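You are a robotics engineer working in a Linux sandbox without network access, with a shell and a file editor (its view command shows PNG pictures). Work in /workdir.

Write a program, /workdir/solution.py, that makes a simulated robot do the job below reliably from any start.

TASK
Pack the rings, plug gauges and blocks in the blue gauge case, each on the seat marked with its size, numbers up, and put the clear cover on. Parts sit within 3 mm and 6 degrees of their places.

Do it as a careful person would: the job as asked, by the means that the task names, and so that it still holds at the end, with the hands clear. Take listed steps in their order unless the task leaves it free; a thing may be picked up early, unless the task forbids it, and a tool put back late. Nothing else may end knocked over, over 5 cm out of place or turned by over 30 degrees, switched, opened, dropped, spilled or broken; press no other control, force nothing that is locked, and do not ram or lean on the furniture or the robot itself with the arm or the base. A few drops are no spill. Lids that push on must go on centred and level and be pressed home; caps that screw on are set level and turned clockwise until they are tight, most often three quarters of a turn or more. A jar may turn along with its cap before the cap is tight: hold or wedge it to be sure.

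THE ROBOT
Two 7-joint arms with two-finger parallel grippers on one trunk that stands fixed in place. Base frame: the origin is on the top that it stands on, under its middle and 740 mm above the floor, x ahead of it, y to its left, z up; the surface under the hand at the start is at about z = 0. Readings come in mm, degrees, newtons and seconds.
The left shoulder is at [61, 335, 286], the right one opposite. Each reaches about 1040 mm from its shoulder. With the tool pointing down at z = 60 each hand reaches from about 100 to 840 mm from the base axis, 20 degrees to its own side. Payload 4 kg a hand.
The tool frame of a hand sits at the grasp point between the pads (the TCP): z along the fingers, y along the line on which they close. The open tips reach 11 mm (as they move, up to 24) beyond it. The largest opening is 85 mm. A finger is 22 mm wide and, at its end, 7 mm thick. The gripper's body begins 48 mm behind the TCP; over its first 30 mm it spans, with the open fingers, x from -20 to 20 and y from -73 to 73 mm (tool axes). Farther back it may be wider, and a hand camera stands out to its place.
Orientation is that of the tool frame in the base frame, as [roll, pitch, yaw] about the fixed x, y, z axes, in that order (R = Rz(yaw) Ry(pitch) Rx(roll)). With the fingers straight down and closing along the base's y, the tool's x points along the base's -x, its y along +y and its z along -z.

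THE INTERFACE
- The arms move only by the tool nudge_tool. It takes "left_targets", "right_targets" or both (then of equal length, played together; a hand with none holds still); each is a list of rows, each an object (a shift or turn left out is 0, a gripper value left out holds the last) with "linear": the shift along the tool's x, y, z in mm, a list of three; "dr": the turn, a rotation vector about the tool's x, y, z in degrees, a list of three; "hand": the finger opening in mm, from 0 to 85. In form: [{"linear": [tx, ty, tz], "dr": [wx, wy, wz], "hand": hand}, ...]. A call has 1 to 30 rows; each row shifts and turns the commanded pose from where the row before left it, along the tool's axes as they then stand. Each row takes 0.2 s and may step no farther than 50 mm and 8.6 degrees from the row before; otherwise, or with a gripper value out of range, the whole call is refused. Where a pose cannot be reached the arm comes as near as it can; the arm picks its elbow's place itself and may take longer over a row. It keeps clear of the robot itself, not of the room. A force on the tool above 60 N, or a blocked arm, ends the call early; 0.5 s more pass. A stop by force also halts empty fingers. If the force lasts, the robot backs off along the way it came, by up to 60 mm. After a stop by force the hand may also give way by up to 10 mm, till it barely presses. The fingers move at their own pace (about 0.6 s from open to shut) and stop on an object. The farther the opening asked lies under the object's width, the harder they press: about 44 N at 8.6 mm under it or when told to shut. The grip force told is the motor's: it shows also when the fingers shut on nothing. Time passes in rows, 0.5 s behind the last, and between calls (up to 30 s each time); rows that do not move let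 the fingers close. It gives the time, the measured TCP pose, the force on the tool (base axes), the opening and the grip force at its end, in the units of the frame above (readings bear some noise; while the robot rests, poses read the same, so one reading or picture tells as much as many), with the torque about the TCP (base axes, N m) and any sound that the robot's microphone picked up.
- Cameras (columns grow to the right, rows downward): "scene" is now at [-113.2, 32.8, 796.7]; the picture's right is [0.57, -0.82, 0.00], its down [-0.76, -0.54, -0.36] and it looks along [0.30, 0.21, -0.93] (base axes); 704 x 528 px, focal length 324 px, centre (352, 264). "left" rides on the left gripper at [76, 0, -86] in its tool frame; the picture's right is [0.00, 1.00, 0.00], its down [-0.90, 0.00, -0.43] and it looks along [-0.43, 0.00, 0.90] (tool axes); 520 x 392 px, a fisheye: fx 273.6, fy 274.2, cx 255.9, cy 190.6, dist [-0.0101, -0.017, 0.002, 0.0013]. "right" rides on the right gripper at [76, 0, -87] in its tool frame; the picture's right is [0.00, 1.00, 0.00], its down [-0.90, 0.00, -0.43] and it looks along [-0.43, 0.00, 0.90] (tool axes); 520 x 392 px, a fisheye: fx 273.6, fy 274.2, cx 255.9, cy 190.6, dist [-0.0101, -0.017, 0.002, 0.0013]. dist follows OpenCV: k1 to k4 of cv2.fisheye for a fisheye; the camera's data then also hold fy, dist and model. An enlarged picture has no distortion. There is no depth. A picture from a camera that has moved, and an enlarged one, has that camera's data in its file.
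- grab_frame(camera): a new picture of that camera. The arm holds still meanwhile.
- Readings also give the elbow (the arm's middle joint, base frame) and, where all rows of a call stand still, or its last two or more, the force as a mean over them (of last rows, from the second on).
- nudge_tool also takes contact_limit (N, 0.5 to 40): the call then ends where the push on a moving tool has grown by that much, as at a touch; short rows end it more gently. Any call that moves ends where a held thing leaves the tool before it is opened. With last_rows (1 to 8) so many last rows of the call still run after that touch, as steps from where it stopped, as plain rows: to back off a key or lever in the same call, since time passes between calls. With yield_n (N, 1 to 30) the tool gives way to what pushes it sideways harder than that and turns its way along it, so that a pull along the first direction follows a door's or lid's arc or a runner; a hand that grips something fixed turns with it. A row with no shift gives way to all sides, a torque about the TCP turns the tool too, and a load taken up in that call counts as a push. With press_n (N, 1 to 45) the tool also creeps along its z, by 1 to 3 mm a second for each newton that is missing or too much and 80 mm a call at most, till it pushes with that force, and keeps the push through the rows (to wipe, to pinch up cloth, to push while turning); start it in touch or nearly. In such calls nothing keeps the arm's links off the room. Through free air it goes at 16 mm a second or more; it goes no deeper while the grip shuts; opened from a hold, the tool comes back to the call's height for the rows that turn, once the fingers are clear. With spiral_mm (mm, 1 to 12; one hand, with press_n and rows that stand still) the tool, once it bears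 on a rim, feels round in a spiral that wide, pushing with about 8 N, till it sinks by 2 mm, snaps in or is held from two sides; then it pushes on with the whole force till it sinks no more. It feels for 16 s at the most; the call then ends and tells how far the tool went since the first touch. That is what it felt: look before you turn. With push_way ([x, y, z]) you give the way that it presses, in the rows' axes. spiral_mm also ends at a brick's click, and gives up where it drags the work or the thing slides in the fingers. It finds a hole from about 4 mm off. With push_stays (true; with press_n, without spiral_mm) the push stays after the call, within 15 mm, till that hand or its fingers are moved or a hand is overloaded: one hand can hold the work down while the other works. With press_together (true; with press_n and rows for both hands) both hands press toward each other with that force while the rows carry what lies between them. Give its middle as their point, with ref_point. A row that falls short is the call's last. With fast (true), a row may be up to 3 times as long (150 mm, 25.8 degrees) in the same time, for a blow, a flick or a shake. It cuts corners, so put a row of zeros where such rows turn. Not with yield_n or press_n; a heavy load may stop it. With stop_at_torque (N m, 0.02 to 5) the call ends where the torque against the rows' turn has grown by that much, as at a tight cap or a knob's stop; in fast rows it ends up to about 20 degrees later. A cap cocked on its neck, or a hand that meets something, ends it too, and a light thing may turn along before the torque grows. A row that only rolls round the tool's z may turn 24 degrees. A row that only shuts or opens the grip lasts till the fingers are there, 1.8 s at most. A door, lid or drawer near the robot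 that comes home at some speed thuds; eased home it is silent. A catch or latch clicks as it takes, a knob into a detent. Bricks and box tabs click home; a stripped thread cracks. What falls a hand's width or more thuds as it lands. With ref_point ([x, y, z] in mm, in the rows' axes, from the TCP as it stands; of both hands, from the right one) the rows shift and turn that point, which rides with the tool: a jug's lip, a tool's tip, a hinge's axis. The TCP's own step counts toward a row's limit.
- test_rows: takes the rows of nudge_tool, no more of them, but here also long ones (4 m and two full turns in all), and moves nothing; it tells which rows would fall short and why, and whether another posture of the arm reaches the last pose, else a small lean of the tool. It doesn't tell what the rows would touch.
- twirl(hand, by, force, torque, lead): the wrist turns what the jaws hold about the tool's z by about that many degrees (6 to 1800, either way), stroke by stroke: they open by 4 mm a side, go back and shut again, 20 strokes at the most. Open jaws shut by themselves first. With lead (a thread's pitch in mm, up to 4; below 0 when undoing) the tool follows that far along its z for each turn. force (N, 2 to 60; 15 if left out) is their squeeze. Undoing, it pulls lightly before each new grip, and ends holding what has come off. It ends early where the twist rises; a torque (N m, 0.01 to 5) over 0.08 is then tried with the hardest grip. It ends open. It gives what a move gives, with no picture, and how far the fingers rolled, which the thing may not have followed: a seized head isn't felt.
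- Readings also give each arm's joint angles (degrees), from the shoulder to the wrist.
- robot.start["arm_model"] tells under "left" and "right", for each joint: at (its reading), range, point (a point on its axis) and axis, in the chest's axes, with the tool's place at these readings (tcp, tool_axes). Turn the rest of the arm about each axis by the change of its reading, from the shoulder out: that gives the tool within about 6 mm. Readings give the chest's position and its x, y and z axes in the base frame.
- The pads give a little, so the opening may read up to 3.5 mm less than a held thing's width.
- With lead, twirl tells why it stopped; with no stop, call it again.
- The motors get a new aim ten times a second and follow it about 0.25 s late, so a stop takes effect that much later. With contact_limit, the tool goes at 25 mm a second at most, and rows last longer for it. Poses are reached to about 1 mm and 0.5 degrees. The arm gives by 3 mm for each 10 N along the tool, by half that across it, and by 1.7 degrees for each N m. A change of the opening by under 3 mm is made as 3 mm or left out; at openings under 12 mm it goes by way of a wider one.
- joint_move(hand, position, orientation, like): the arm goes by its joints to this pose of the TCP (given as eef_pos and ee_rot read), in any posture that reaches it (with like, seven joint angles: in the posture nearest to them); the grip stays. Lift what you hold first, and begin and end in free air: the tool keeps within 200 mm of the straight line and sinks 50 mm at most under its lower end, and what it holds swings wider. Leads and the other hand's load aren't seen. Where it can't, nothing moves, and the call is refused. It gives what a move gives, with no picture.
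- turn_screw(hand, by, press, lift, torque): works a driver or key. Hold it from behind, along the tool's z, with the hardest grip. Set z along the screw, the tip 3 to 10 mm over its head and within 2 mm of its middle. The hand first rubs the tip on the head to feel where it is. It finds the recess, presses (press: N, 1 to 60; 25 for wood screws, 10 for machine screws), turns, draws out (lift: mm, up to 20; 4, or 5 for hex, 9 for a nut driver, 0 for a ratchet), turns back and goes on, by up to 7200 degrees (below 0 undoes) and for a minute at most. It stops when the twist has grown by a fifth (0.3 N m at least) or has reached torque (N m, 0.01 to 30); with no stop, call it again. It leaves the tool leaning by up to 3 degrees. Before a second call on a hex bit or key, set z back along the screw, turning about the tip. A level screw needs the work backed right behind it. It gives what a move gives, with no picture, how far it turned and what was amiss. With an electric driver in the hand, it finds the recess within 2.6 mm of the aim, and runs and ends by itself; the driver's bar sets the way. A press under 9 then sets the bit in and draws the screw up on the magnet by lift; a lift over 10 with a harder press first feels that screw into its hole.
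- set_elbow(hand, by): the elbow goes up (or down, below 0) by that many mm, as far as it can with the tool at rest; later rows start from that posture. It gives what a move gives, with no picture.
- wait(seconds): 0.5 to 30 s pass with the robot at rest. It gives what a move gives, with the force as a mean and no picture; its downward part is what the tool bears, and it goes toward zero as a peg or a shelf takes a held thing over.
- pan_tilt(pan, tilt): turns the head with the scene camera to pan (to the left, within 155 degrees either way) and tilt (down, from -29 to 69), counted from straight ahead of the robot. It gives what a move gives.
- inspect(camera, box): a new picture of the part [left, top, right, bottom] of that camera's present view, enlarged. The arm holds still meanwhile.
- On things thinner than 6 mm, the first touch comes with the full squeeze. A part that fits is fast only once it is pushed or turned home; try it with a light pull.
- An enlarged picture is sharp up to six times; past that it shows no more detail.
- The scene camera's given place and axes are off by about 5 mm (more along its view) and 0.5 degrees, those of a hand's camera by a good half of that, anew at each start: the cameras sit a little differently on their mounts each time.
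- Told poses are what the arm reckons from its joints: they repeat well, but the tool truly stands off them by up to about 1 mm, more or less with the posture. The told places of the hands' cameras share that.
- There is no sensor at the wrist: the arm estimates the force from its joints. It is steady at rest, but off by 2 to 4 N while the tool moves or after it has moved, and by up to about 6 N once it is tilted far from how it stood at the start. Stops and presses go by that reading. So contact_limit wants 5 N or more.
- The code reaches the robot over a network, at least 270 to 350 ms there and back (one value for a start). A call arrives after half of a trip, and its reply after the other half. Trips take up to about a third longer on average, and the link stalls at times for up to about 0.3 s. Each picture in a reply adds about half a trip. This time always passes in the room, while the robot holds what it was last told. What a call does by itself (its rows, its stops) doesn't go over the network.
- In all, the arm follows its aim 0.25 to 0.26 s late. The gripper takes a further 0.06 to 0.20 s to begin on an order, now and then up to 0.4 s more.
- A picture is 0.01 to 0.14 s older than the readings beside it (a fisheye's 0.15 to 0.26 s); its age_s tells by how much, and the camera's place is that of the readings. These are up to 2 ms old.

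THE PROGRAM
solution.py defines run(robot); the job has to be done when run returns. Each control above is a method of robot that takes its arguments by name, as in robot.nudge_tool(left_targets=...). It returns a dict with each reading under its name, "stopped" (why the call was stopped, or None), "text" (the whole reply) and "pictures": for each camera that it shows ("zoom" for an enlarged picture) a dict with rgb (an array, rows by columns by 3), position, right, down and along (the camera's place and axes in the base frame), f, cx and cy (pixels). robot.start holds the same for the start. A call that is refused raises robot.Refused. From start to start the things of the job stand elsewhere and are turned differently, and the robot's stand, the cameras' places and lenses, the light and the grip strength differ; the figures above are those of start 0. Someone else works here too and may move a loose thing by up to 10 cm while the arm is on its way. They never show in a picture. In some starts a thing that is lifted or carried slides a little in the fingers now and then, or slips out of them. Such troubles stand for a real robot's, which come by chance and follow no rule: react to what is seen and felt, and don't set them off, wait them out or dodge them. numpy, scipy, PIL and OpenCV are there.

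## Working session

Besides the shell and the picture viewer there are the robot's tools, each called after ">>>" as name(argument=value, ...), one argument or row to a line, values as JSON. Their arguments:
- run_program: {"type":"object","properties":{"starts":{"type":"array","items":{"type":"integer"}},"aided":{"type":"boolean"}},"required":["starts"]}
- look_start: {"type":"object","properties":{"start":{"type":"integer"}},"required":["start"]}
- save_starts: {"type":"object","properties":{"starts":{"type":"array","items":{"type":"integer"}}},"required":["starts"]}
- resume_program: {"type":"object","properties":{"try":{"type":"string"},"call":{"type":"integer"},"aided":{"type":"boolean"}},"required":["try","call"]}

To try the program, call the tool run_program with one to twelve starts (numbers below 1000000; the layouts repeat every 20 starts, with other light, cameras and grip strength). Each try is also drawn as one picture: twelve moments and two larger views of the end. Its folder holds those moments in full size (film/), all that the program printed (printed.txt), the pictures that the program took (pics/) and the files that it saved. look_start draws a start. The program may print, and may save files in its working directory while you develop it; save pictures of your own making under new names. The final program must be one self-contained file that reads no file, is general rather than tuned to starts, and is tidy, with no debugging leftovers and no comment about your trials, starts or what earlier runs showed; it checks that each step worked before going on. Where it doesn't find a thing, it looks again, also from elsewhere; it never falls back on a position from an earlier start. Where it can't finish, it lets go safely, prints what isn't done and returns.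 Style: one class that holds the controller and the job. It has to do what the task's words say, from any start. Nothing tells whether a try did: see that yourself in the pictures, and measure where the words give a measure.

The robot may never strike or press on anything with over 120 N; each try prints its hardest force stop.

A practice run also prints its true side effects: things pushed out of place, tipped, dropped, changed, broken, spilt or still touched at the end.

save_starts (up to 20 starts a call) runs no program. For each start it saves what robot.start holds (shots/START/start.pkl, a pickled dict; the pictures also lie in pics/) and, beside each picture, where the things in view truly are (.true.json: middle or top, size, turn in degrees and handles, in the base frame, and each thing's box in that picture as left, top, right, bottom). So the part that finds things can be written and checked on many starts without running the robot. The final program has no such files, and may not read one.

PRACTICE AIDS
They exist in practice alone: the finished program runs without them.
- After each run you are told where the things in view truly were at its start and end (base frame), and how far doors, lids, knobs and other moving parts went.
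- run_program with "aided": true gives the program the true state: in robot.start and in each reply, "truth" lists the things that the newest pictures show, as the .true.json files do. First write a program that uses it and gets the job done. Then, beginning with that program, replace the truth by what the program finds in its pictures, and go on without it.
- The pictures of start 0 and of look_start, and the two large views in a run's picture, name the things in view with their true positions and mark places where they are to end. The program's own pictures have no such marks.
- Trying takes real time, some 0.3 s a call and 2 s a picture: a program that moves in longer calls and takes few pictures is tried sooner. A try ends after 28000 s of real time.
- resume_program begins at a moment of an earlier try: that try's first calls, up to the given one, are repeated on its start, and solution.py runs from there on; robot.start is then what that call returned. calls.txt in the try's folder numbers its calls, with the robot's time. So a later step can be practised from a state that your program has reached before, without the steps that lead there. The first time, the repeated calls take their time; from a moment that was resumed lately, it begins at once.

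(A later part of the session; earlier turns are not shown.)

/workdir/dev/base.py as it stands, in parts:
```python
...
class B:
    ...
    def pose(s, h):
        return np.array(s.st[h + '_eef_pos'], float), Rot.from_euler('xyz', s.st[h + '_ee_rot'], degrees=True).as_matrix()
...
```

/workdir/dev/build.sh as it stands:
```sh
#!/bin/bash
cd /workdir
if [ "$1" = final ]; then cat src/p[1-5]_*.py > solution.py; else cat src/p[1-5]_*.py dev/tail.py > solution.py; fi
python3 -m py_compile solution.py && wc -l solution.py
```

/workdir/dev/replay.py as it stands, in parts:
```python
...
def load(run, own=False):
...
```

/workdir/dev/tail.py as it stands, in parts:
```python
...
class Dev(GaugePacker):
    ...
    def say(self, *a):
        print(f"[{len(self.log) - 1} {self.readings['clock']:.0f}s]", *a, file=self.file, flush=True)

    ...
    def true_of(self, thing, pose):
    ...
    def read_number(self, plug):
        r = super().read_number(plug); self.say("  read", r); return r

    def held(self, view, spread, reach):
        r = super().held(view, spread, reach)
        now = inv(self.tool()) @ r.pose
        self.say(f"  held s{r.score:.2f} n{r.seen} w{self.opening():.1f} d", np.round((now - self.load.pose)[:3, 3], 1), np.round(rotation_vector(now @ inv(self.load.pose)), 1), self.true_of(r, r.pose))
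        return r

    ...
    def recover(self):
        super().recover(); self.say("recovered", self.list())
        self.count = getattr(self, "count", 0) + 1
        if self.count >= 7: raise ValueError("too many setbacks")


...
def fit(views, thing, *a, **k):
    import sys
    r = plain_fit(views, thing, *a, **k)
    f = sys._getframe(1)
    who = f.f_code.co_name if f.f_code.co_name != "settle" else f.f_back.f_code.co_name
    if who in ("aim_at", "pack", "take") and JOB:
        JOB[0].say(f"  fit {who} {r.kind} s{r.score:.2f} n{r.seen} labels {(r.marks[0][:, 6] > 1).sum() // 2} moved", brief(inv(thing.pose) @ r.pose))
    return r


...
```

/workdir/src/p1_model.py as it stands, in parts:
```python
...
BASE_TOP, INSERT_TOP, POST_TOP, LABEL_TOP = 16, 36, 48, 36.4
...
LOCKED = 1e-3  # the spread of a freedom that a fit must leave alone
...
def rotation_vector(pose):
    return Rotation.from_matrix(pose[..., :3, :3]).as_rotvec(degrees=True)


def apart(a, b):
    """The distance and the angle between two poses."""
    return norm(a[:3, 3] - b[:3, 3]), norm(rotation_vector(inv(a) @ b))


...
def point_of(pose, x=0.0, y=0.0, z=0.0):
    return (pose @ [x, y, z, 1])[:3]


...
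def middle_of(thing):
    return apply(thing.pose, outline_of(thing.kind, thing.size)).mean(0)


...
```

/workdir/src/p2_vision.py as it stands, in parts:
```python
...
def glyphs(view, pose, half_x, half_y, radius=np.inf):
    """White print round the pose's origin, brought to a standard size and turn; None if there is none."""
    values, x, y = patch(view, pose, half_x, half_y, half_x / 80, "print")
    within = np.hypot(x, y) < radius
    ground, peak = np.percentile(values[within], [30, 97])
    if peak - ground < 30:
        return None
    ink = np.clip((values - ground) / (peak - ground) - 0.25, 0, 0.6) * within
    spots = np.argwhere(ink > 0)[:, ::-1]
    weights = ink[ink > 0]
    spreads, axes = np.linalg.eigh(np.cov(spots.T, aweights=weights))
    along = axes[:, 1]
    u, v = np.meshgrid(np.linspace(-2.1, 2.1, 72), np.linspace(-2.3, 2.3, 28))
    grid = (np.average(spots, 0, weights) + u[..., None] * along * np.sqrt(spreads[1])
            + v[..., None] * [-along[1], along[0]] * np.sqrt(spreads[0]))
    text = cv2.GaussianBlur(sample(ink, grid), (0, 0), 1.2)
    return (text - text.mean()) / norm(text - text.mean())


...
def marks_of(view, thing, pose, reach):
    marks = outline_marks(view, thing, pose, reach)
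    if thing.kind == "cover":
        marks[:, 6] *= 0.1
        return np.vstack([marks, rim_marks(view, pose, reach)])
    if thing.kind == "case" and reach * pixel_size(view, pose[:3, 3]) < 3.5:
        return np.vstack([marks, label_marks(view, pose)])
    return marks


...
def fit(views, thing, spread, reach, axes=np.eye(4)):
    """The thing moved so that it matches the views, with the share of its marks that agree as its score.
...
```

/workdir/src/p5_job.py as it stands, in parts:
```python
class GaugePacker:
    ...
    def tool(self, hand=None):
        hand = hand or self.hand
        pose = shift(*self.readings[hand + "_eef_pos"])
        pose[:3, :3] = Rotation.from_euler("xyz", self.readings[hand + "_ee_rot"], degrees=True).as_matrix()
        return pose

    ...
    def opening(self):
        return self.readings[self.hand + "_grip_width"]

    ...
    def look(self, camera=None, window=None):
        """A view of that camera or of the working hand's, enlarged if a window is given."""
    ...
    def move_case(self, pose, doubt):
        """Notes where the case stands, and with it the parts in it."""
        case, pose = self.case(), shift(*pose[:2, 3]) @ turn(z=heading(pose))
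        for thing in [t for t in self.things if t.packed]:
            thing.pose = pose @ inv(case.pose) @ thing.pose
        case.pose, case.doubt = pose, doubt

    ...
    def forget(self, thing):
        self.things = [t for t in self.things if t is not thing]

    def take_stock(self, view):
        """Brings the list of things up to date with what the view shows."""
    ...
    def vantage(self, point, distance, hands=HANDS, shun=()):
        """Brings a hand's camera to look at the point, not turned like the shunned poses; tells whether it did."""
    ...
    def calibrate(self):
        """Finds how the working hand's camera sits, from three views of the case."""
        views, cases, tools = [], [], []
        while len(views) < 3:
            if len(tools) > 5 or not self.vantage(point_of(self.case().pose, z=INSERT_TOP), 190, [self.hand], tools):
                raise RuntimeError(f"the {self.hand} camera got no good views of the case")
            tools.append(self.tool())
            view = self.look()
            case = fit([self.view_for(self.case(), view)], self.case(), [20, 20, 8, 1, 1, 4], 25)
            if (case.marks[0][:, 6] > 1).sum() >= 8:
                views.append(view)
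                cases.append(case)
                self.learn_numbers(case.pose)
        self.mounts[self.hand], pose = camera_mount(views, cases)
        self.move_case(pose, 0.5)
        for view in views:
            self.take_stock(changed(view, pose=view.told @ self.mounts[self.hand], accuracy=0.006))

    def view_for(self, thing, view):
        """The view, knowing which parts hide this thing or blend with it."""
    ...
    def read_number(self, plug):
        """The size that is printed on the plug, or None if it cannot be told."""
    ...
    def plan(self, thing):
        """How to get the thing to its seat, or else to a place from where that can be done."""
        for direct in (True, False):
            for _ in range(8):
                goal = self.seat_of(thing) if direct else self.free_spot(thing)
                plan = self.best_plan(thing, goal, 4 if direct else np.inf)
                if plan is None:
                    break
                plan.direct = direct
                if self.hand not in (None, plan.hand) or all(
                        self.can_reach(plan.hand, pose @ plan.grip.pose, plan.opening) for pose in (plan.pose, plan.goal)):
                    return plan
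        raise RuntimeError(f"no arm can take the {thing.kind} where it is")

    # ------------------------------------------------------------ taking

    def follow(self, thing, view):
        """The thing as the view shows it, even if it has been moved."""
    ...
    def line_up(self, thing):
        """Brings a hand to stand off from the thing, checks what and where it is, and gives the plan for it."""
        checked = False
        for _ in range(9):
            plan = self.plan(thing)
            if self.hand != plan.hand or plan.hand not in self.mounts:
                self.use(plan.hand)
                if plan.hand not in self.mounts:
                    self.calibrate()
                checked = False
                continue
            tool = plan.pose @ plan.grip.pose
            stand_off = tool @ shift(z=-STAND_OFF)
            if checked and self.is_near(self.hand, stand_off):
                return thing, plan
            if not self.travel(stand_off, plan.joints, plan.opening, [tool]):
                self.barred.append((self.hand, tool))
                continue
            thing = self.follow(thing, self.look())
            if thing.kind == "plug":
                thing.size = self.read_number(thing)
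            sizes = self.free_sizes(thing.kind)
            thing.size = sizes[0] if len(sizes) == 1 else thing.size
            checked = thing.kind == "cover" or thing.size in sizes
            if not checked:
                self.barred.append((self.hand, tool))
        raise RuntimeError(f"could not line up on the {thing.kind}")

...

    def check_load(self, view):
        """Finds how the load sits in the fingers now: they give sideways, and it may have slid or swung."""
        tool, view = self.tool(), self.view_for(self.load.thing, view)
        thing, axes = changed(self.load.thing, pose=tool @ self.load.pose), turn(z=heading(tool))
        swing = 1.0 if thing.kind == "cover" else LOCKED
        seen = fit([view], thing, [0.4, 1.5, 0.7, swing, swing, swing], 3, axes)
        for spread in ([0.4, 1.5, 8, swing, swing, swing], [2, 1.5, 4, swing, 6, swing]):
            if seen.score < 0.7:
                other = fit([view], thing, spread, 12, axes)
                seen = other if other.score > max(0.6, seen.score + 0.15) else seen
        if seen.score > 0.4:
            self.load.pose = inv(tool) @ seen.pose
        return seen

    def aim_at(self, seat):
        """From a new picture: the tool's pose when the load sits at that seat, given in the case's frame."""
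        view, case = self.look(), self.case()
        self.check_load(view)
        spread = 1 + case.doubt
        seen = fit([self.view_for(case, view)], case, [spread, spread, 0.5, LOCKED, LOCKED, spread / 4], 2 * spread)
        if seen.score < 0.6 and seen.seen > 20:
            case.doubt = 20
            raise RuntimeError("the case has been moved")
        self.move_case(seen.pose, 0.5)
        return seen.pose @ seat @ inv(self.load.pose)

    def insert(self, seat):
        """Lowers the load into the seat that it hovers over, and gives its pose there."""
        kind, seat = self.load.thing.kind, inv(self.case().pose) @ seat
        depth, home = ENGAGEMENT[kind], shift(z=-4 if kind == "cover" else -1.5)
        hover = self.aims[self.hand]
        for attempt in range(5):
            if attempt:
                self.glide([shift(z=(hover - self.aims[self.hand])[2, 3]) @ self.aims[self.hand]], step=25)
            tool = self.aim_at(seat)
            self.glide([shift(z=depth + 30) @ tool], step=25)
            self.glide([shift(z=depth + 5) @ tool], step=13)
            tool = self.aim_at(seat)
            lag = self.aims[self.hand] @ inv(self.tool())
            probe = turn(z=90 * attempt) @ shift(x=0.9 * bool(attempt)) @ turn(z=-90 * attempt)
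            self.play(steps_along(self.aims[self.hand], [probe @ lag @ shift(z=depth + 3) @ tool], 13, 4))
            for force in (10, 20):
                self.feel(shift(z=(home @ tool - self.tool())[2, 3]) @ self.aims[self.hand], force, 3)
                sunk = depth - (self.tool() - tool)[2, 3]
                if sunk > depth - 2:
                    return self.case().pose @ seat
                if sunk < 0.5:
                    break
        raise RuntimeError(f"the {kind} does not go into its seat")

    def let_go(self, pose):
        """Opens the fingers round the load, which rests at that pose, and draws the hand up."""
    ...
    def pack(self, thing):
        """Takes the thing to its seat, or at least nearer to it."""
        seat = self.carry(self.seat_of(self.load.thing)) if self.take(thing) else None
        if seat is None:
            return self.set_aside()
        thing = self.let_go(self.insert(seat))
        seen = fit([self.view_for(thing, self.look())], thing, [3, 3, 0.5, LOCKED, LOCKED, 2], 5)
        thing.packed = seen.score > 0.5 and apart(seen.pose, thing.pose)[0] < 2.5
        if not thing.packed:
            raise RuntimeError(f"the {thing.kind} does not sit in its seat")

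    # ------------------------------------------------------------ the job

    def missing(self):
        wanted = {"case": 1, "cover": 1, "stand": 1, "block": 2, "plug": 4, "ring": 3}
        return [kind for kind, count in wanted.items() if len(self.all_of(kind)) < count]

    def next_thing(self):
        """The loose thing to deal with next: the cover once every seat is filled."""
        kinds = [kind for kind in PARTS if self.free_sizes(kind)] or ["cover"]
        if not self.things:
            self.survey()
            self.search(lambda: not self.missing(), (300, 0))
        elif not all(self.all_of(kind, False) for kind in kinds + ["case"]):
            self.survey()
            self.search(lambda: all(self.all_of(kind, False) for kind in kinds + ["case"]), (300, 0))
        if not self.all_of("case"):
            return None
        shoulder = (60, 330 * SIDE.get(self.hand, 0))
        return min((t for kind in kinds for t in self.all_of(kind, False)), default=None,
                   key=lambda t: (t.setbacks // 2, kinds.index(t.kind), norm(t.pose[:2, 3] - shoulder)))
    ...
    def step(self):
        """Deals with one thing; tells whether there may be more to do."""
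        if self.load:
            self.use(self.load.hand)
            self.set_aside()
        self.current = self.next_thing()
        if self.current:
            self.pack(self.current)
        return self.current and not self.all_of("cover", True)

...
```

View /workdir/pics/a.png

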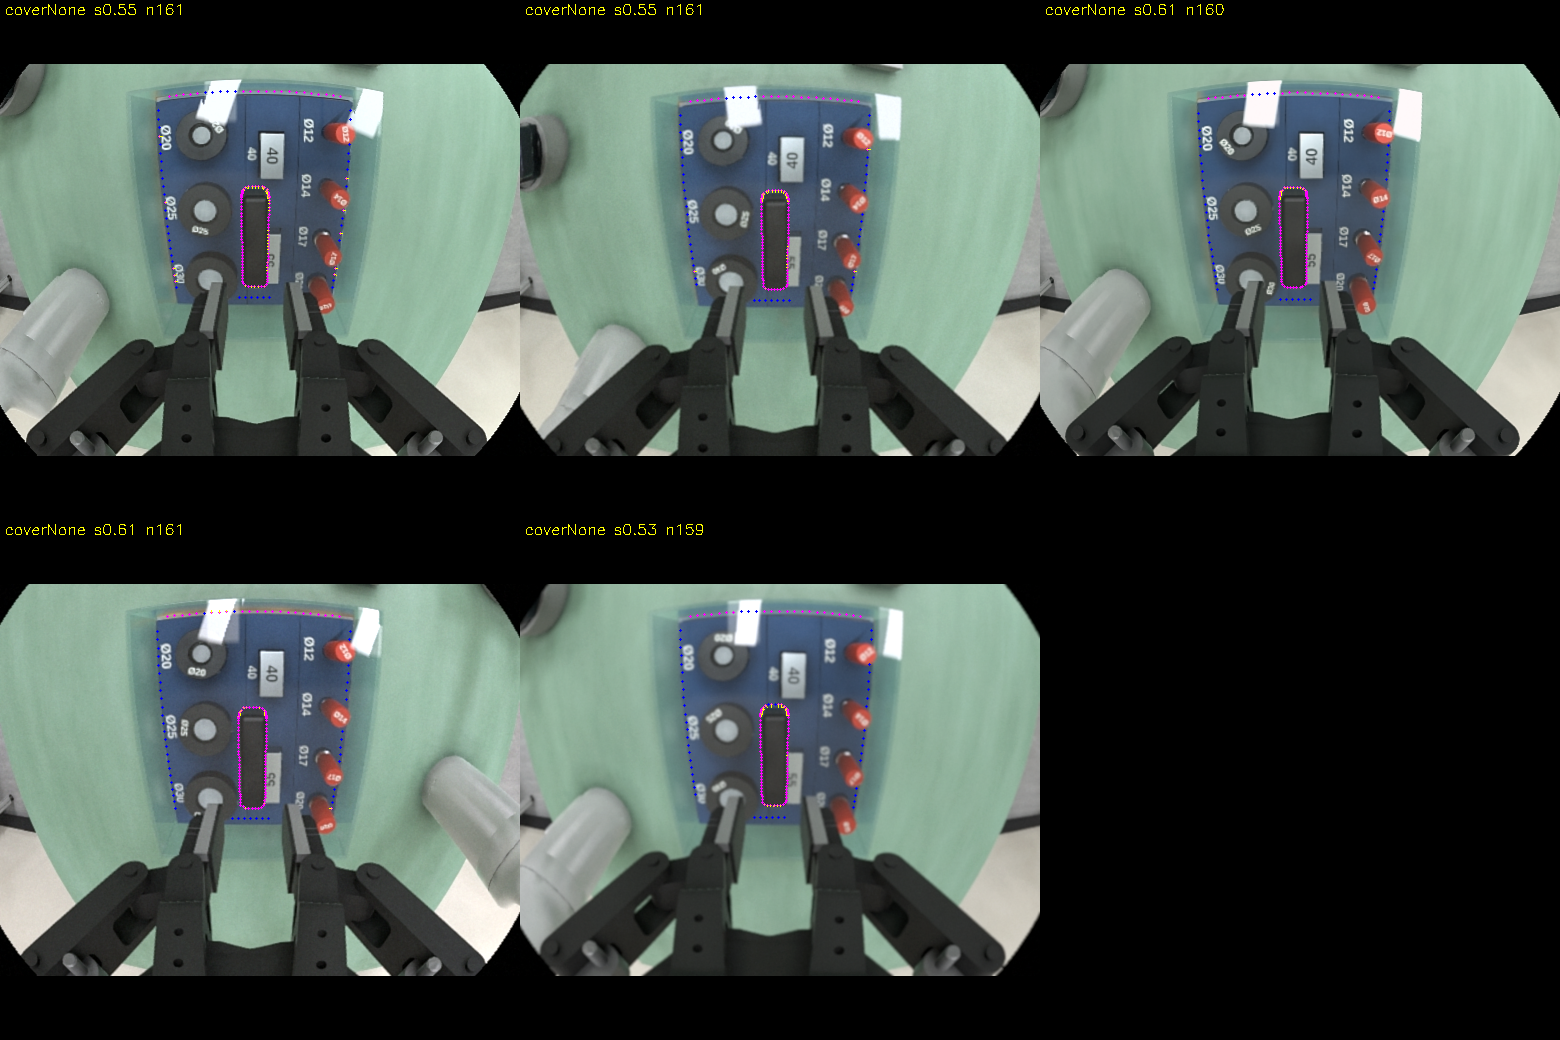

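```bash
cd /workdir && python3 - <<'E'
p='src/p2_vision.py'; s=open(p).read()
s=s.replace('''    if thing.kind == "cover":
        marks[:, 6] *= 0.1
''','''    if thing.kind == "cover" and abs(pose[2, 3] - BASE_TOP) > 5:  # once it is on, the insert hides its rim
        marks[:, 6] *= 0.1
''')
open(p,'w').write(s)
p='src/p5_job.py'; s=open(p).read()
s=s.replace('''        raise RuntimeError(f"no arm can take the {thing.kind} where it is")

''','''        return None

''')
s=s.replace('''"""How to get the thing to its seat, or else to a place from where that can be done."""''','''"""How to get the thing to its seat, or else to a place from where that can be done; None if there is no way."""''')
s=s.replace('''        checked = False
        for _ in range(9):
            plan = self.plan(thing)
            if self.hand != plan.hand''','''        checked, viewpoints = False, []
        for _ in range(10):
            plan = self.plan(thing)
            if plan is None:
                if len(viewpoints) > 2 or not self.vantage(middle_of(thing), 170, shun=viewpoints):
                    raise RuntimeError(f"no arm can take the {thing.kind} where it is")
                if self.hand in self.mounts:
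                    viewpoints.append(self.tool())
                    thing = self.follow(thing, self.look())
                else:
                    self.calibrate()
                continue
            if self.hand != plan.hand''')
s=s.replace('''        thing = self.let_go(self.insert(seat))
        seen = fit([self.view_for(thing, self.look())], thing, [3, 3, 0.5, LOCKED, LOCKED, 2], 5)
        thing.packed = seen.score > 0.5 and apart(seen.pose, thing.pose)[0] < 2.5
        if not thing.packed:
            raise RuntimeError(f"the {thing.kind} does not sit in its seat")
''','''        thing = self.let_go(self.insert(seat))
        thing.packed = self.shows_seated(self.look(), thing)
        if not thing.packed:
            raise RuntimeError(f"the {thing.kind} does not sit in its seat")

    def shows_seated(self, view, thing):
        seen = fit([self.view_for(thing, view)], thing, [3, 3, 0.5, LOCKED, LOCKED, 2], 5)
        return seen.score > 0.5 and apart(seen.pose, thing.pose)[0] < 2.8

    def check_seats(self):
        """Looks into the case from up to three sides, till it has seen each part in its seat; tells whether it has."""
        unsure, viewpoints = [t for t in self.things if t.packed], []
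        while unsure and len(viewpoints) < 3:
            if not self.vantage(point_of(self.case().pose, z=INSERT_TOP), 170, self.mounts, viewpoints):
                raise RuntimeError("no hand can look into the case")
            viewpoints.append(self.tool())
            view = self.look()
            self.locate_case(view)
            unsure = [t for t in unsure if not self.shows_seated(view, t)]
        for thing in unsure:
            self.forget(thing)
        if unsure:
            self.take_stock(view)
        return not unsure
''')
s=s.replace('''        view, case = self.look(), self.case()
        self.check_load(view)
        spread = 1 + case.doubt
        seen = fit([self.view_for(case, view)], case, [spread, spread, 0.5, LOCKED, LOCKED, spread / 4], 2 * spread)
        if seen.score < 0.6 and seen.seen > 20:
            case.doubt = 20
            raise RuntimeError("the case has been moved")
        self.move_case(seen.pose, 0.5)
        return seen.pose @ seat @ inv(self.load.pose)
''','''        view = self.look()
        self.check_load(view)
        return self.locate_case(view) @ seat @ inv(self.load.pose)
''')
s=s.replace('''    def aim_at(self, seat):''','''    def locate_case(self, view):
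        """The case's pose as the view shows it."""
        case = self.case()
        spread = 1 + case.doubt
        seen = fit([self.view_for(case, view)], case, [spread, spread, 0.5, LOCKED, LOCKED, spread / 4], 2 * spread)
        if seen.score < 0.6 and seen.seen > 20:
            case.doubt = 20
            raise RuntimeError("the case has been moved")
        self.move_case(seen.pose, 0.5)
        return seen.pose

    def aim_at(self, seat):''')
s=s.replace('''        if self.current:
            self.pack(self.current)
''','''        if self.current and (self.current.kind != "cover" or self.check_seats()):
            self.pack(self.current)
''')
open(p,'w').write(s)
p='dev/tail.py'; s=open(p).read()
a=s.index('    def held(self'); b=s.index('    def insert(self')
s=s[:a]+'''    def check_load(self, view):
        old = self.load.pose.copy()
        r = super().check_load(view)
        now = inv(self.tool()) @ r.pose
        self.say(f"  held s{r.score:.2f} n{r.seen} w{self.opening():.1f} d", np.round((now - old)[:3, 3], 1), np.round(rotation_vector(now @ inv(old)), 1), self.true_of(r, r.pose))
        return r

'''+s[b:]
s=s.replace('("aim_at", "pack", "take")','("locate_case", "shows_seated", "take")').replace('self.count >= 7','self.count >= 12')
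s=s.replace('''r = super().read_number(plug); self.say("  read", r); return r''','''r = super().read_number(plug); self.say("  read", r); return r

    def plan(self, thing):
        r = super().plan(thing)
        if r is None: self.say("  NO PLAN", thing.kind, thing.doubt)
        return r''')
open(p,'w').write(s)
E
dev/build.sh
```

```text
1702 solution.py
```

>>> run_program(
  starts=[12,4,8,0,13,6,14,3,9,15,1,19],
  aided=true,
)

```text
start 12: the program ran to its end; ended at 746 s after 546 calls; force stops 0; side effects: none; picture: runs/015_start12/film.png
truly, at the start (base frame, mm): setting ring middle [303.0, -108.0, 8.0], turned 15.0 degrees; setting ring middle [-36.0, 189.0, 8.0], turned -31.0 degrees; setting ring middle [279.0, -10.0, 8.0], turned -105.0 degrees; plug gauge middle [0.0, 288.0, 31.0], turned 164.0 degrees; plug gauge middle [291.0, -169.0, 31.0], turned -77.0 degrees; plug gauge middle [-67.0, 105.0, 31.0], turned 108.0 degrees; plug gauge middle [267.0, 90.0, 31.0], turned 80.0 degrees; length block middle [227.0, -98.0, 10.0], turned 62.0 degrees; length block middle [393.0, -126.0, 10.0], turned 122.0 degrees; dust cover middle [291.0, 542.0, 51.0], turned 23.0 degrees; gauge case middle [235.0, 250.0, 24.0], turned 90.0 degrees; plug gauge stand middle [130.0, -15.0, 11.0], turned 90.0 degrees
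truly, at the end (base frame, mm): setting ring middle [280.0, 176.0, 44.0], turned 45.0 degrees; setting ring middle [280.0, 245.0, 44.0], turned -125.0 degrees; setting ring middle [280.0, 319.0, 44.0], turned -45.0 degrees; plug gauge middle [167.0, 172.0, 51.0], turned 134.0 degrees; plug gauge middle [167.0, 224.0, 51.0], turned -47.0 degrees; plug gauge middle [167.0, 276.0, 51.0], turned 63.0 degrees; plug gauge middle [167.0, 328.0, 51.0], turned -2.0 degrees; length block middle [220.0, 195.0, 39.0], turned 90.0 degrees; length block middle [220.0, 295.0, 39.0], turned -90.0 degrees; dust cover middle [235.0, 251.0, 67.0], turned -90.0 degrees; deburring brush middle [300.0, -885.0, 31.0], turned 90.0 degrees
Trying again: the block slipped out of the fingers.
Trying again: the plug slipped out of the fingers.
Trying again: found no place to set the plug down.
Trying again: found no place to set the plug down.
Trying again: the ring slipped out of the fingers.
Trying again: the plug is no longer where it was.
Trying again: no arm can take the plug where it is.
Trying again: no arm can take the plug where it is.
Trying again: no arm can take the plug where it is.
Trying again: no arm can take the plug where it is.
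All gauges are packed and the cover is on.

start 4: the program ran to its end; ended at 419 s after 308 calls; force stops 0; side effects: none; picture: runs/015_start4/film.png
truly, at the start (base frame, mm): setting ring middle [508.0, -183.0, 8.0], turned -36.0 degrees; setting ring middle [153.0, 136.0, 8.0], turned -90.0 degrees; setting ring middle [618.0, -87.0, 8.0], turned -114.0 degrees; plug gauge middle [244.0, 108.0, 31.0], turned -114.0 degrees; plug gauge middle [222.0, -9.0, 31.0], turned 97.0 degrees; plug gauge middle [80.0, 21.0, 31.0], turned -33.0 degrees; plug gauge middle [89.0, -22.0, 31.0], turned -83.0 degrees; length block middle [250.0, 204.0, 10.0], turned 163.0 degrees; length block middle [415.0, 279.0, 10.0], turned -21.0 degrees; dust cover middle [341.0, -560.0, 51.0], turned 109.0 degrees; plug gauge stand middle [420.0, 65.0, 11.0], turned -90.0 degrees; gauge case middle [315.0, -200.0, 24.0], turned -90.0 degrees
truly, at the end (base frame, mm): setting ring middle [270.0, -126.0, 44.0], turned -66.0 degrees; setting ring middle [270.0, -195.0, 44.0], turned -30.0 degrees; setting ring middle [270.0, -269.0, 44.0], turned 155.0 degrees; plug gauge middle [383.0, -122.0, 51.0], turned -114.0 degrees; plug gauge middle [383.0, -174.0, 51.0], turned 142.0 degrees; plug gauge middle [383.0, -226.0, 51.0], turned 11.0 degrees; plug gauge middle [383.0, -278.0, 51.0], turned 22.0 degrees; length block middle [330.0, -145.0, 39.0], turned 90.0 degrees; length block middle [330.0, -245.0, 39.0], turned -90.0 degrees; dust cover middle [315.0, -201.0, 67.0], turned 90.0 degrees
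Trying again: the block has moved.
All gauges are packed and the cover is on.

start 8: the program ran to its end; ended at 470 s after 339 calls; force stops 0; side effects: none; picture: runs/015_start8/film.png
truly, at the start (base frame, mm): setting ring middle [346.0, -5.0, 8.0], turned 164.0 degrees; setting ring middle [551.0, 248.0, 8.0], turned -54.0 degrees; setting ring middle [321.0, 116.0, 8.0], turned 162.0 degrees; plug gauge middle [254.0, -51.0, 31.0], turned 169.0 degrees; plug gauge middle [462.0, 72.0, 31.0], turned -24.0 degrees; plug gauge middle [521.0, 30.0, 31.0], turned -37.0 degrees; plug gauge middle [452.0, 211.0, 31.0], turned -1.0 degrees; length block middle [287.0, -117.0, 10.0], turned -50.0 degrees; length block middle [196.0, -172.0, 10.0], turned 17.0 degrees; dust cover middle [148.0, 548.0, 51.0], turned -170.0 degrees; gauge case middle [285.0, 300.0, 24.0], turned 90.0 degrees; plug gauge stand middle [180.0, 35.0, 11.0], turned 90.0 degrees
truly, at the end (base frame, mm): setting ring middle [330.0, 225.0, 44.0], turned 149.0 degrees; setting ring middle [330.0, 294.0, 44.0], turned 20.0 degrees; setting ring middle [330.0, 368.0, 44.0], turned -140.0 degrees; plug gauge middle [216.0, 221.0, 51.0], turned -146.0 degrees; plug gauge middle [217.0, 273.0, 51.0], turned 21.0 degrees; plug gauge middle [216.0, 325.0, 51.0], turned 1.0 degrees; plug gauge middle [217.0, 377.0, 51.0], turned 29.0 degrees; length block middle [270.0, 244.0, 39.0], turned -90.0 degrees; length block middle [269.0, 344.0, 39.0], turned -90.0 degrees; dust cover middle [285.0, 298.0, 67.0], turned 90.0 degrees; deburring brush middle [350.0, -835.0, 31.0], turned 90.0 degrees; drill middle [147.0, -733.0, 56.0], turned 90.0 degrees; collet board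 middle [255.0, -805.0, 12.0], turned 90.0 degrees; gauge case middle [284.0, 299.0, 24.0], turned 90.0 degrees; end mill middle [147.0, -805.0, 50.0], turned 90.0 degrees
Trying again: the ring has moved.
All gauges are packed and the cover is on.

start 0: the program ran to its end; ended at 465 s after 312 calls; force stops 0; side effects: none; picture: runs/015_start0/film.png
truly, at the start (base frame, mm): setting ring middle [290.0, -169.0, 8.0], turned 73.0 degrees; setting ring middle [46.0, 181.0, 8.0], turned 161.0 degrees; setting ring middle [461.0, -103.0, 8.0], turned -1.0 degrees; plug gauge middle [199.0, -199.0, 31.0], turned 138.0 degrees; plug gauge middle [46.0, -76.0, 31.0], turned -19.0 degrees; plug gauge middle [109.0, 158.0, 31.0], turned -50.0 degrees; plug gauge middle [449.0, 170.0, 31.0], turned 165.0 degrees; length block middle [105.0, 28.0, 10.0], turned -43.0 degrees; length block middle [391.0, -162.0, 10.0], turned 174.0 degrees; dust cover middle [248.0, 513.0, 51.0], turned -155.0 degrees; gauge case middle [285.0, 200.0, 24.0], turned 90.0 degrees; plug gauge stand middle [180.0, -65.0, 11.0], turned 90.0 degrees
truly, at the end (base frame, mm): setting ring middle [330.0, 126.0, 44.0], turned 74.0 degrees; setting ring middle [330.0, 195.0, 44.0], turned 132.0 degrees; setting ring middle [330.0, 269.0, 44.0], turned -2.0 degrees; plug gauge middle [217.0, 122.0, 51.0], turned 138.0 degrees; plug gauge middle [216.0, 174.0, 51.0], turned 11.0 degrees; plug gauge middle [217.0, 226.0, 51.0], turned -65.0 degrees; plug gauge middle [217.0, 278.0, 51.0], turned 150.0 degrees; length block middle [270.0, 145.0, 39.0], turned -90.0 degrees; length block middle [270.0, 245.0, 39.0], turned -90.0 degrees; dust cover middle [285.0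, 199.0, 67.0], turned 90.0 degrees; drill middle [147.0, -833.0, 56.0], turned 90.0 degrees
All gauges are packed and the cover is on.

start 13: the program ran to its end; ended at 390 s after 284 calls; force stops 0; side effects: none; picture: runs/015_start13/film.png
truly, at the start (base frame, mm): setting ring middle [231.0, 18.0, 8.0], turned 113.0 degrees; setting ring middle [166.0, -66.0, 8.0], turned 156.0 degrees; setting ring middle [506.0, -160.0, 8.0], turned 61.0 degrees; plug gauge middle [43.0, -70.0, 31.0], turned -6.0 degrees; plug gauge middle [443.0, 211.0, 31.0], turned -169.0 degrees; plug gauge middle [355.0, 250.0, 31.0], turned 19.0 degrees; plug gauge middle [454.0, -341.0, 31.0], turned -68.0 degrees; length block middle [267.0, 175.0, 10.0], turned -77.0 degrees; length block middle [118.0, 117.0, 10.0], turned 11.0 degrees; dust cover middle [418.0, -515.0, 51.0], turned 39.0 degrees; plug gauge stand middle [420.0, 65.0, 11.0], turned -90.0 degrees; gauge case middle [315.0, -200.0, 24.0], turned -90.0 degrees
truly, at the end (base frame, mm): setting ring middle [270.0, -126.0, 44.0], turned 128.0 degrees; setting ring middle [270.0, -195.0, 44.0], turned 157.0 degrees; setting ring middle [270.0, -269.0, 44.0], turned 1.0 degrees; plug gauge middle [383.0, -122.0, 51.0], turned 25.0 degrees; plug gauge middle [383.0, -174.0, 51.0], turned 117.0 degrees; plug gauge middle [383.0, -226.0, 51.0], turned -101.0 degrees; plug gauge middle [383.0, -278.0, 51.0], turned -68.0 degrees; length block middle [330.0, -145.0, 39.0], turned -90.0 degrees; length block middle [330.0, -245.0, 39.0], turned -90.0 degrees; dust cover middle [315.0, -200.0, 67.0], turned 90.0 degrees
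All gauges are packed and the cover is on.

start 6: the program ran to its end; ended at 393 s after 287 calls; force stops 0; side effects: none; picture: runs/015_start6/film.png
truly, at the start (base frame, mm): setting ring middle [13.0, -118.0, 8.0], turned -137.0 degrees; setting ring middle [271.0, -141.0, 8.0], turned 64.0 degrees; setting ring middle [351.0, -21.0, 8.0], turned 76.0 degrees; plug gauge middle [249.0, -42.0, 31.0], turned -135.0 degrees; plug gauge middle [557.0, -37.0, 31.0], turned 62.0 degrees; plug gauge middle [501.0, 107.0, 31.0], turned -103.0 degrees; plug gauge middle [278.0, 45.0, 31.0], turned 35.0 degrees; length block middle [349.0, -130.0, 10.0], turned -53.0 degrees; length block middle [107.0, 210.0, 10.0], turned 63.0 degrees; dust cover middle [324.0, 509.0, 51.0], turned -129.0 degrees; plug gauge stand middle [180.0, -65.0, 11.0], turned 90.0 degrees; gauge case middle [285.0, 200.0, 24.0], turned 90.0 degrees
truly, at the end (base frame, mm): setting ring middle [330.0, 126.0, 44.0], turned -76.0 degrees; setting ring middle [330.0, 195.0, 44.0], turned 109.0 degrees; setting ring middle [330.0, 269.0, 44.0], turned 106.0 degrees; plug gauge middle [217.0, 122.0, 51.0], turned -104.0 degrees; plug gauge middle [217.0, 174.0, 51.0], turned 136.0 degrees; plug gauge middle [217.0, 226.0, 51.0], turned -73.0 degrees; plug gauge middle [217.0, 278.0, 51.0], turned 81.0 degrees; length block middle [270.0, 145.0, 39.0], turned 90.0 degrees; length block middle [270.0, 245.0, 39.0], turned 90.0 degrees; dust cover middle [286.0, 200.0, 67.0], turned -90.0 degrees; drill middle [147.0, -833.0, 56.0], turned 90.0 degrees
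All gauges are packed and the cover is on.

start 14: the program ran to its end; ended at 424 s after 295 calls; force stops 0; side effects: none; picture: runs/015_start14/film.png
truly, at the start (base frame, mm): setting ring middle [155.0, 33.0, 8.0], turned -33.0 degrees; setting ring middle [421.0, -253.0, 8.0], turned 68.0 degrees; setting ring middle [496.0, 10.0, 8.0], turned -175.0 degrees; plug gauge middle [227.0, 37.0, 31.0], turned -73.0 degrees; plug gauge middle [418.0, 154.0, 31.0], turned 77.0 degrees; plug gauge middle [297.0, -32.0, 31.0], turned -17.0 degrees; plug gauge middle [255.0, -90.0, 31.0], turned 92.0 degrees; length block middle [70.0, -74.0, 10.0], turned -64.0 degrees; length block middle [263.0, 210.0, 10.0], turned 175.0 degrees; dust cover middle [186.0, -545.0, 51.0], turned -129.0 degrees; plug gauge stand middle [370.0, 15.0, 11.0], turned -90.0 degrees; gauge case middle [265.0, -250.0, 24.0], turned -90.0 degrees
truly, at the end (base frame, mm): setting ring middle [220.0, -176.0, 44.0], turned -17.0 degrees; setting ring middle [220.0, -245.0, 44.0], turned 39.0 degrees; setting ring middle [220.0, -319.0, 44.0], turned 139.0 degrees; plug gauge middle [333.0, -172.0, 51.0], turned -72.0 degrees; plug gauge middle [333.0, -224.0, 51.0], turned 48.0 degrees; plug gauge middle [333.0, -276.0, 51.0], turned -2.0 degrees; plug gauge middle [333.0, -328.0, 51.0], turned -28.0 degrees; length block middle [280.0, -195.0, 39.0], turned -90.0 degrees; length block middle [280.0, -295.0, 39.0], turned -90.0 degrees; dust cover middle [265.0, -249.0, 67.0], turned 90.0 degrees; collet board middle [295.0, 855.0, 12.0], turned -90.0 degrees; reamer middle [403.0, 927.0, 58.0], turned -90.0 degrees
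All gauges are packed and the cover is on.

start 3: the program ran to its end; ended at 404 s after 310 calls; force stops 0; side effects: none; picture: runs/015_start3/film.png
truly, at the start (base frame, mm): setting ring middle [282.0, -200.0, 8.0], turned -14.0 degrees; setting ring middle [125.0, 3.0, 8.0], turned -144.0 degrees; setting ring middle [522.0, 55.0, 8.0], turned -116.0 degrees; plug gauge middle [487.0, 164.0, 31.0], turned -162.0 degrees; plug gauge middle [186.0, 102.0, 31.0], turned 112.0 degrees; plug gauge middle [318.0, -28.0, 31.0], turned 73.0 degrees; plug gauge middle [178.0, 224.0, 31.0], turned -16.0 degrees; length block middle [475.0, -122.0, 10.0], turned -14.0 degrees; length block middle [307.0, 49.0, 10.0], turned 102.0 degrees; dust cover middle [309.0, 589.0, 51.0], turned 133.0 degrees; plug gauge stand middle [230.0, -15.0, 11.0], turned 90.0 degrees; gauge case middle [335.0, 250.0, 24.0], turned 90.0 degrees
truly, at the end (base frame, mm): setting ring middle [380.0, 176.0, 44.0], turned -44.0 degrees; setting ring middle [380.0, 245.0, 44.0], turned 141.0 degrees; setting ring middle [380.0, 319.0, 44.0], turned -70.0 degrees; plug gauge middle [267.0, 172.0, 51.0], turned -161.0 degrees; plug gauge middle [267.0, 224.0, 51.0], turned 65.0 degrees; plug gauge middle [267.0, 277.0, 51.0], turned 148.0 degrees; plug gauge middle [267.0, 329.0, 51.0], turned 15.0 degrees; length block middle [320.0, 196.0, 39.0], turned 90.0 degrees; length block middle [320.0, 295.0, 39.0], turned 90.0 degrees; dust cover middle [335.0, 251.0, 67.0], turned 90.0 degrees; drill middle [197.0, -783.0, 56.0], turned 90.0 degrees; deburring brush middle [400.0, -885.0, 31.0], turned 90.0 degrees; collet board middle [305.0, -855.0, 12.0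], turned 90.0 degrees; end mill middle [197.0, -855.0, 50.0], turned 90.0 degrees
All gauges are packed and the cover is on.

start 9: the program ran to its end; ended at 434 s after 316 calls; force stops 0; side effects: none; picture: runs/015_start9/film.png
truly, at the start (base frame, mm): setting ring middle [119.0, -37.0, 8.0], turned 61.0 degrees; setting ring middle [493.0, -62.0, 8.0], turned 4.0 degrees; setting ring middle [539.0, 53.0, 8.0], turned 89.0 degrees; plug gauge middle [309.0, -173.0, 31.0], turned 171.0 degrees; plug gauge middle [257.0, -241.0, 31.0], turned -12.0 degrees; plug gauge middle [340.0, -129.0, 31.0], turned -144.0 degrees; plug gauge middle [440.0, -140.0, 31.0], turned -5.0 degrees; length block middle [392.0, -88.0, 10.0], turned 106.0 degrees; length block middle [118.0, 80.0, 10.0], turned -114.0 degrees; dust cover middle [434.0, 486.0, 51.0], turned 160.0 degrees; gauge case middle [335.0, 200.0, 24.0], turned 90.0 degrees; plug gauge stand middle [230.0, -65.0, 11.0], turned 90.0 degrees
truly, at the end (base frame, mm): setting ring middle [380.0, 126.0, 44.0], turned 91.0 degrees; setting ring middle [380.0, 195.0, 44.0], turned 79.0 degrees; setting ring middle [380.0, 269.0, 44.0], turned 74.0 degrees; plug gauge middle [267.0, 122.0, 51.0], turned -159.0 degrees; plug gauge middle [267.0, 174.0, 51.0], turned 19.0 degrees; plug gauge middle [267.0, 226.0, 51.0], turned -100.0 degrees; plug gauge middle [267.0, 278.0, 51.0], turned 55.0 degrees; length block middle [320.0, 145.0, 39.0], turned 90.0 degrees; length block middle [320.0, 245.0, 39.0], turned -90.0 degrees; dust cover middle [334.0, 199.0, 67.0], turned 90.0 degrees; drill middle [197.0, -833.0, 56.0], turned 90.0 degrees
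Trying again: the block slipped out of the fingers.
All gauges are packed and the cover is on.

start 15: the program ran to its end; ended at 369 s after 272 calls; force stops 0; side effects: none; picture: runs/015_start15/film.png
truly, at the start (base frame, mm): setting ring middle [542.0, -166.0, 8.0], turned 158.0 degrees; setting ring middle [104.0, -43.0, 8.0], turned 109.0 degrees; setting ring middle [113.0, -230.0, 8.0], turned 35.0 degrees; plug gauge middle [280.0, -73.0, 31.0], turned -166.0 degrees; plug gauge middle [458.0, -158.0, 31.0], turned -139.0 degrees; plug gauge middle [358.0, -256.0, 31.0], turned -55.0 degrees; plug gauge middle [465.0, -285.0, 31.0], turned -32.0 degrees; length block middle [361.0, -181.0, 10.0], turned 70.0 degrees; length block middle [516.0, 187.0, 10.0], turned 39.0 degrees; dust cover middle [257.0, 507.0, 51.0], turned -11.0 degrees; gauge case middle [335.0, 150.0, 24.0], turned 90.0 degrees; plug gauge stand middle [230.0, -115.0, 11.0], turned 90.0 degrees
truly, at the end (base frame, mm): setting ring middle [380.0, 76.0, 44.0], turned 89.0 degrees; setting ring middle [380.0, 145.0, 44.0], turned 155.0 degrees; setting ring middle [380.0, 219.0, 44.0], turned 64.0 degrees; plug gauge middle [267.0, 72.0, 51.0], turned -152.0 degrees; plug gauge middle [267.0, 124.0, 51.0], turned 176.0 degrees; plug gauge middle [267.0, 176.0, 51.0], turned 58.0 degrees; plug gauge middle [267.0, 228.0, 51.0], turned 88.0 degrees; length block middle [320.0, 95.0, 39.0], turned 90.0 degrees; length block middle [320.0, 195.0, 39.0], turned 90.0 degrees; dust cover middle [335.0, 150.0, 67.0], turned -90.0 degrees
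All gauges are packed and the cover is on.

start 1: the program ran to its end; ended at 456 s after 344 calls; force stops 0; side effects: none; picture: runs/015_start1/film.png
truly, at the start (base frame, mm): setting ring middle [423.0, -39.0, 8.0], turned -72.0 degrees; setting ring middle [259.0, -213.0, 8.0], turned -8.0 degrees; setting ring middle [70.0, 141.0, 8.0], turned 172.0 degrees; plug gauge middle [179.0, -290.0, 31.0], turned -168.0 degrees; plug gauge middle [363.0, -154.0, 31.0], turned -24.0 degrees; plug gauge middle [225.0, -47.0, 31.0], turned 89.0 degrees; plug gauge middle [279.0, -19.0, 31.0], turned 39.0 degrees; length block middle [288.0, -88.0, 10.0], turned -177.0 degrees; length block middle [434.0, -144.0, 10.0], turned 178.0 degrees; dust cover middle [311.0, 469.0, 51.0], turned -89.0 degrees; gauge case middle [235.0, 150.0, 24.0], turned 90.0 degrees
truly, at the end (base frame, mm): setting ring middle [280.0, 76.0, 44.0], turned -42.0 degrees; setting ring middle [280.0, 145.0, 44.0], turned 52.0 degrees; setting ring middle [280.0, 219.0, 44.0], turned 128.0 degrees; plug gauge middle [167.0, 72.0, 51.0], turned -123.0 degrees; plug gauge middle [167.0, 124.0, 51.0], turned -95.0 degrees; plug gauge middle [167.0, 176.0, 51.0], turned 29.0 degrees; plug gauge middle [167.0, 228.0, 51.0], turned 54.0 degrees; length block middle [220.0, 96.0, 39.0], turned -90.0 degrees; length block middle [220.0, 196.0, 39.0], turned -90.0 degrees; dust cover middle [235.0, 150.0, 67.0], turned -90.0 degrees
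Trying again: the block slipped out of the fingers.
Trying again: the block slipped out of the fingers.
Trying again: the plug has moved.
Trying again: the cover has moved.
All gauges are packed and the cover is on.

start 19: the program ran to its end; ended at 416 s after 309 calls; force stops 0; side effects: none; picture: runs/015_start19/film.png
truly, at the start (base frame, mm): setting ring middle [236.0, 104.0, 8.0], turned 178.0 degrees; setting ring middle [389.0, 242.0, 8.0], turned 120.0 degrees; setting ring middle [140.0, -25.0, 8.0], turned 74.0 degrees; plug gauge middle [483.0, 123.0, 31.0], turned 0.0 degrees; plug gauge middle [532.0, -200.0, 31.0], turned -96.0 degrees; plug gauge middle [225.0, 169.0, 31.0], turned -159.0 degrees; plug gauge middle [353.0, 91.0, 31.0], turned -120.0 degrees; length block middle [216.0, 30.0, 10.0], turned 87.0 degrees; length block middle [478.0, -130.0, 10.0], turned 64.0 degrees; dust cover middle [387.0, -546.0, 51.0], turned 58.0 degrees; gauge case middle [315.0, -200.0, 24.0], turned -90.0 degrees; plug gauge stand middle [420.0, 65.0, 11.0], turned -90.0 degrees
truly, at the end (base frame, mm): setting ring middle [270.0, -126.0, 44.0], turned -167.0 degrees; setting ring middle [270.0, -195.0, 44.0], turned 75.0 degrees; setting ring middle [270.0, -269.0, 44.0], turned -180.0 degrees; plug gauge middle [383.0, -122.0, 51.0], turned -14.0 degrees; plug gauge middle [383.0, -174.0, 51.0], turned -97.0 degrees; plug gauge middle [383.0, -226.0, 51.0], turned 96.0 degrees; plug gauge middle [383.0, -278.0, 51.0], turned -88.0 degrees; length block middle [330.0, -146.0, 39.0], turned 90.0 degrees; length block middle [330.0, -246.0, 39.0], turned 90.0 degrees; dust cover middle [314.0, -201.0, 67.0], turned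 90.0 degrees; collet board middle [345.0, 905.0, 12.0], turned -90.0 degrees
Trying again: the plug slipped out of the fingers.
All gauges are packed and the cover is on.
```

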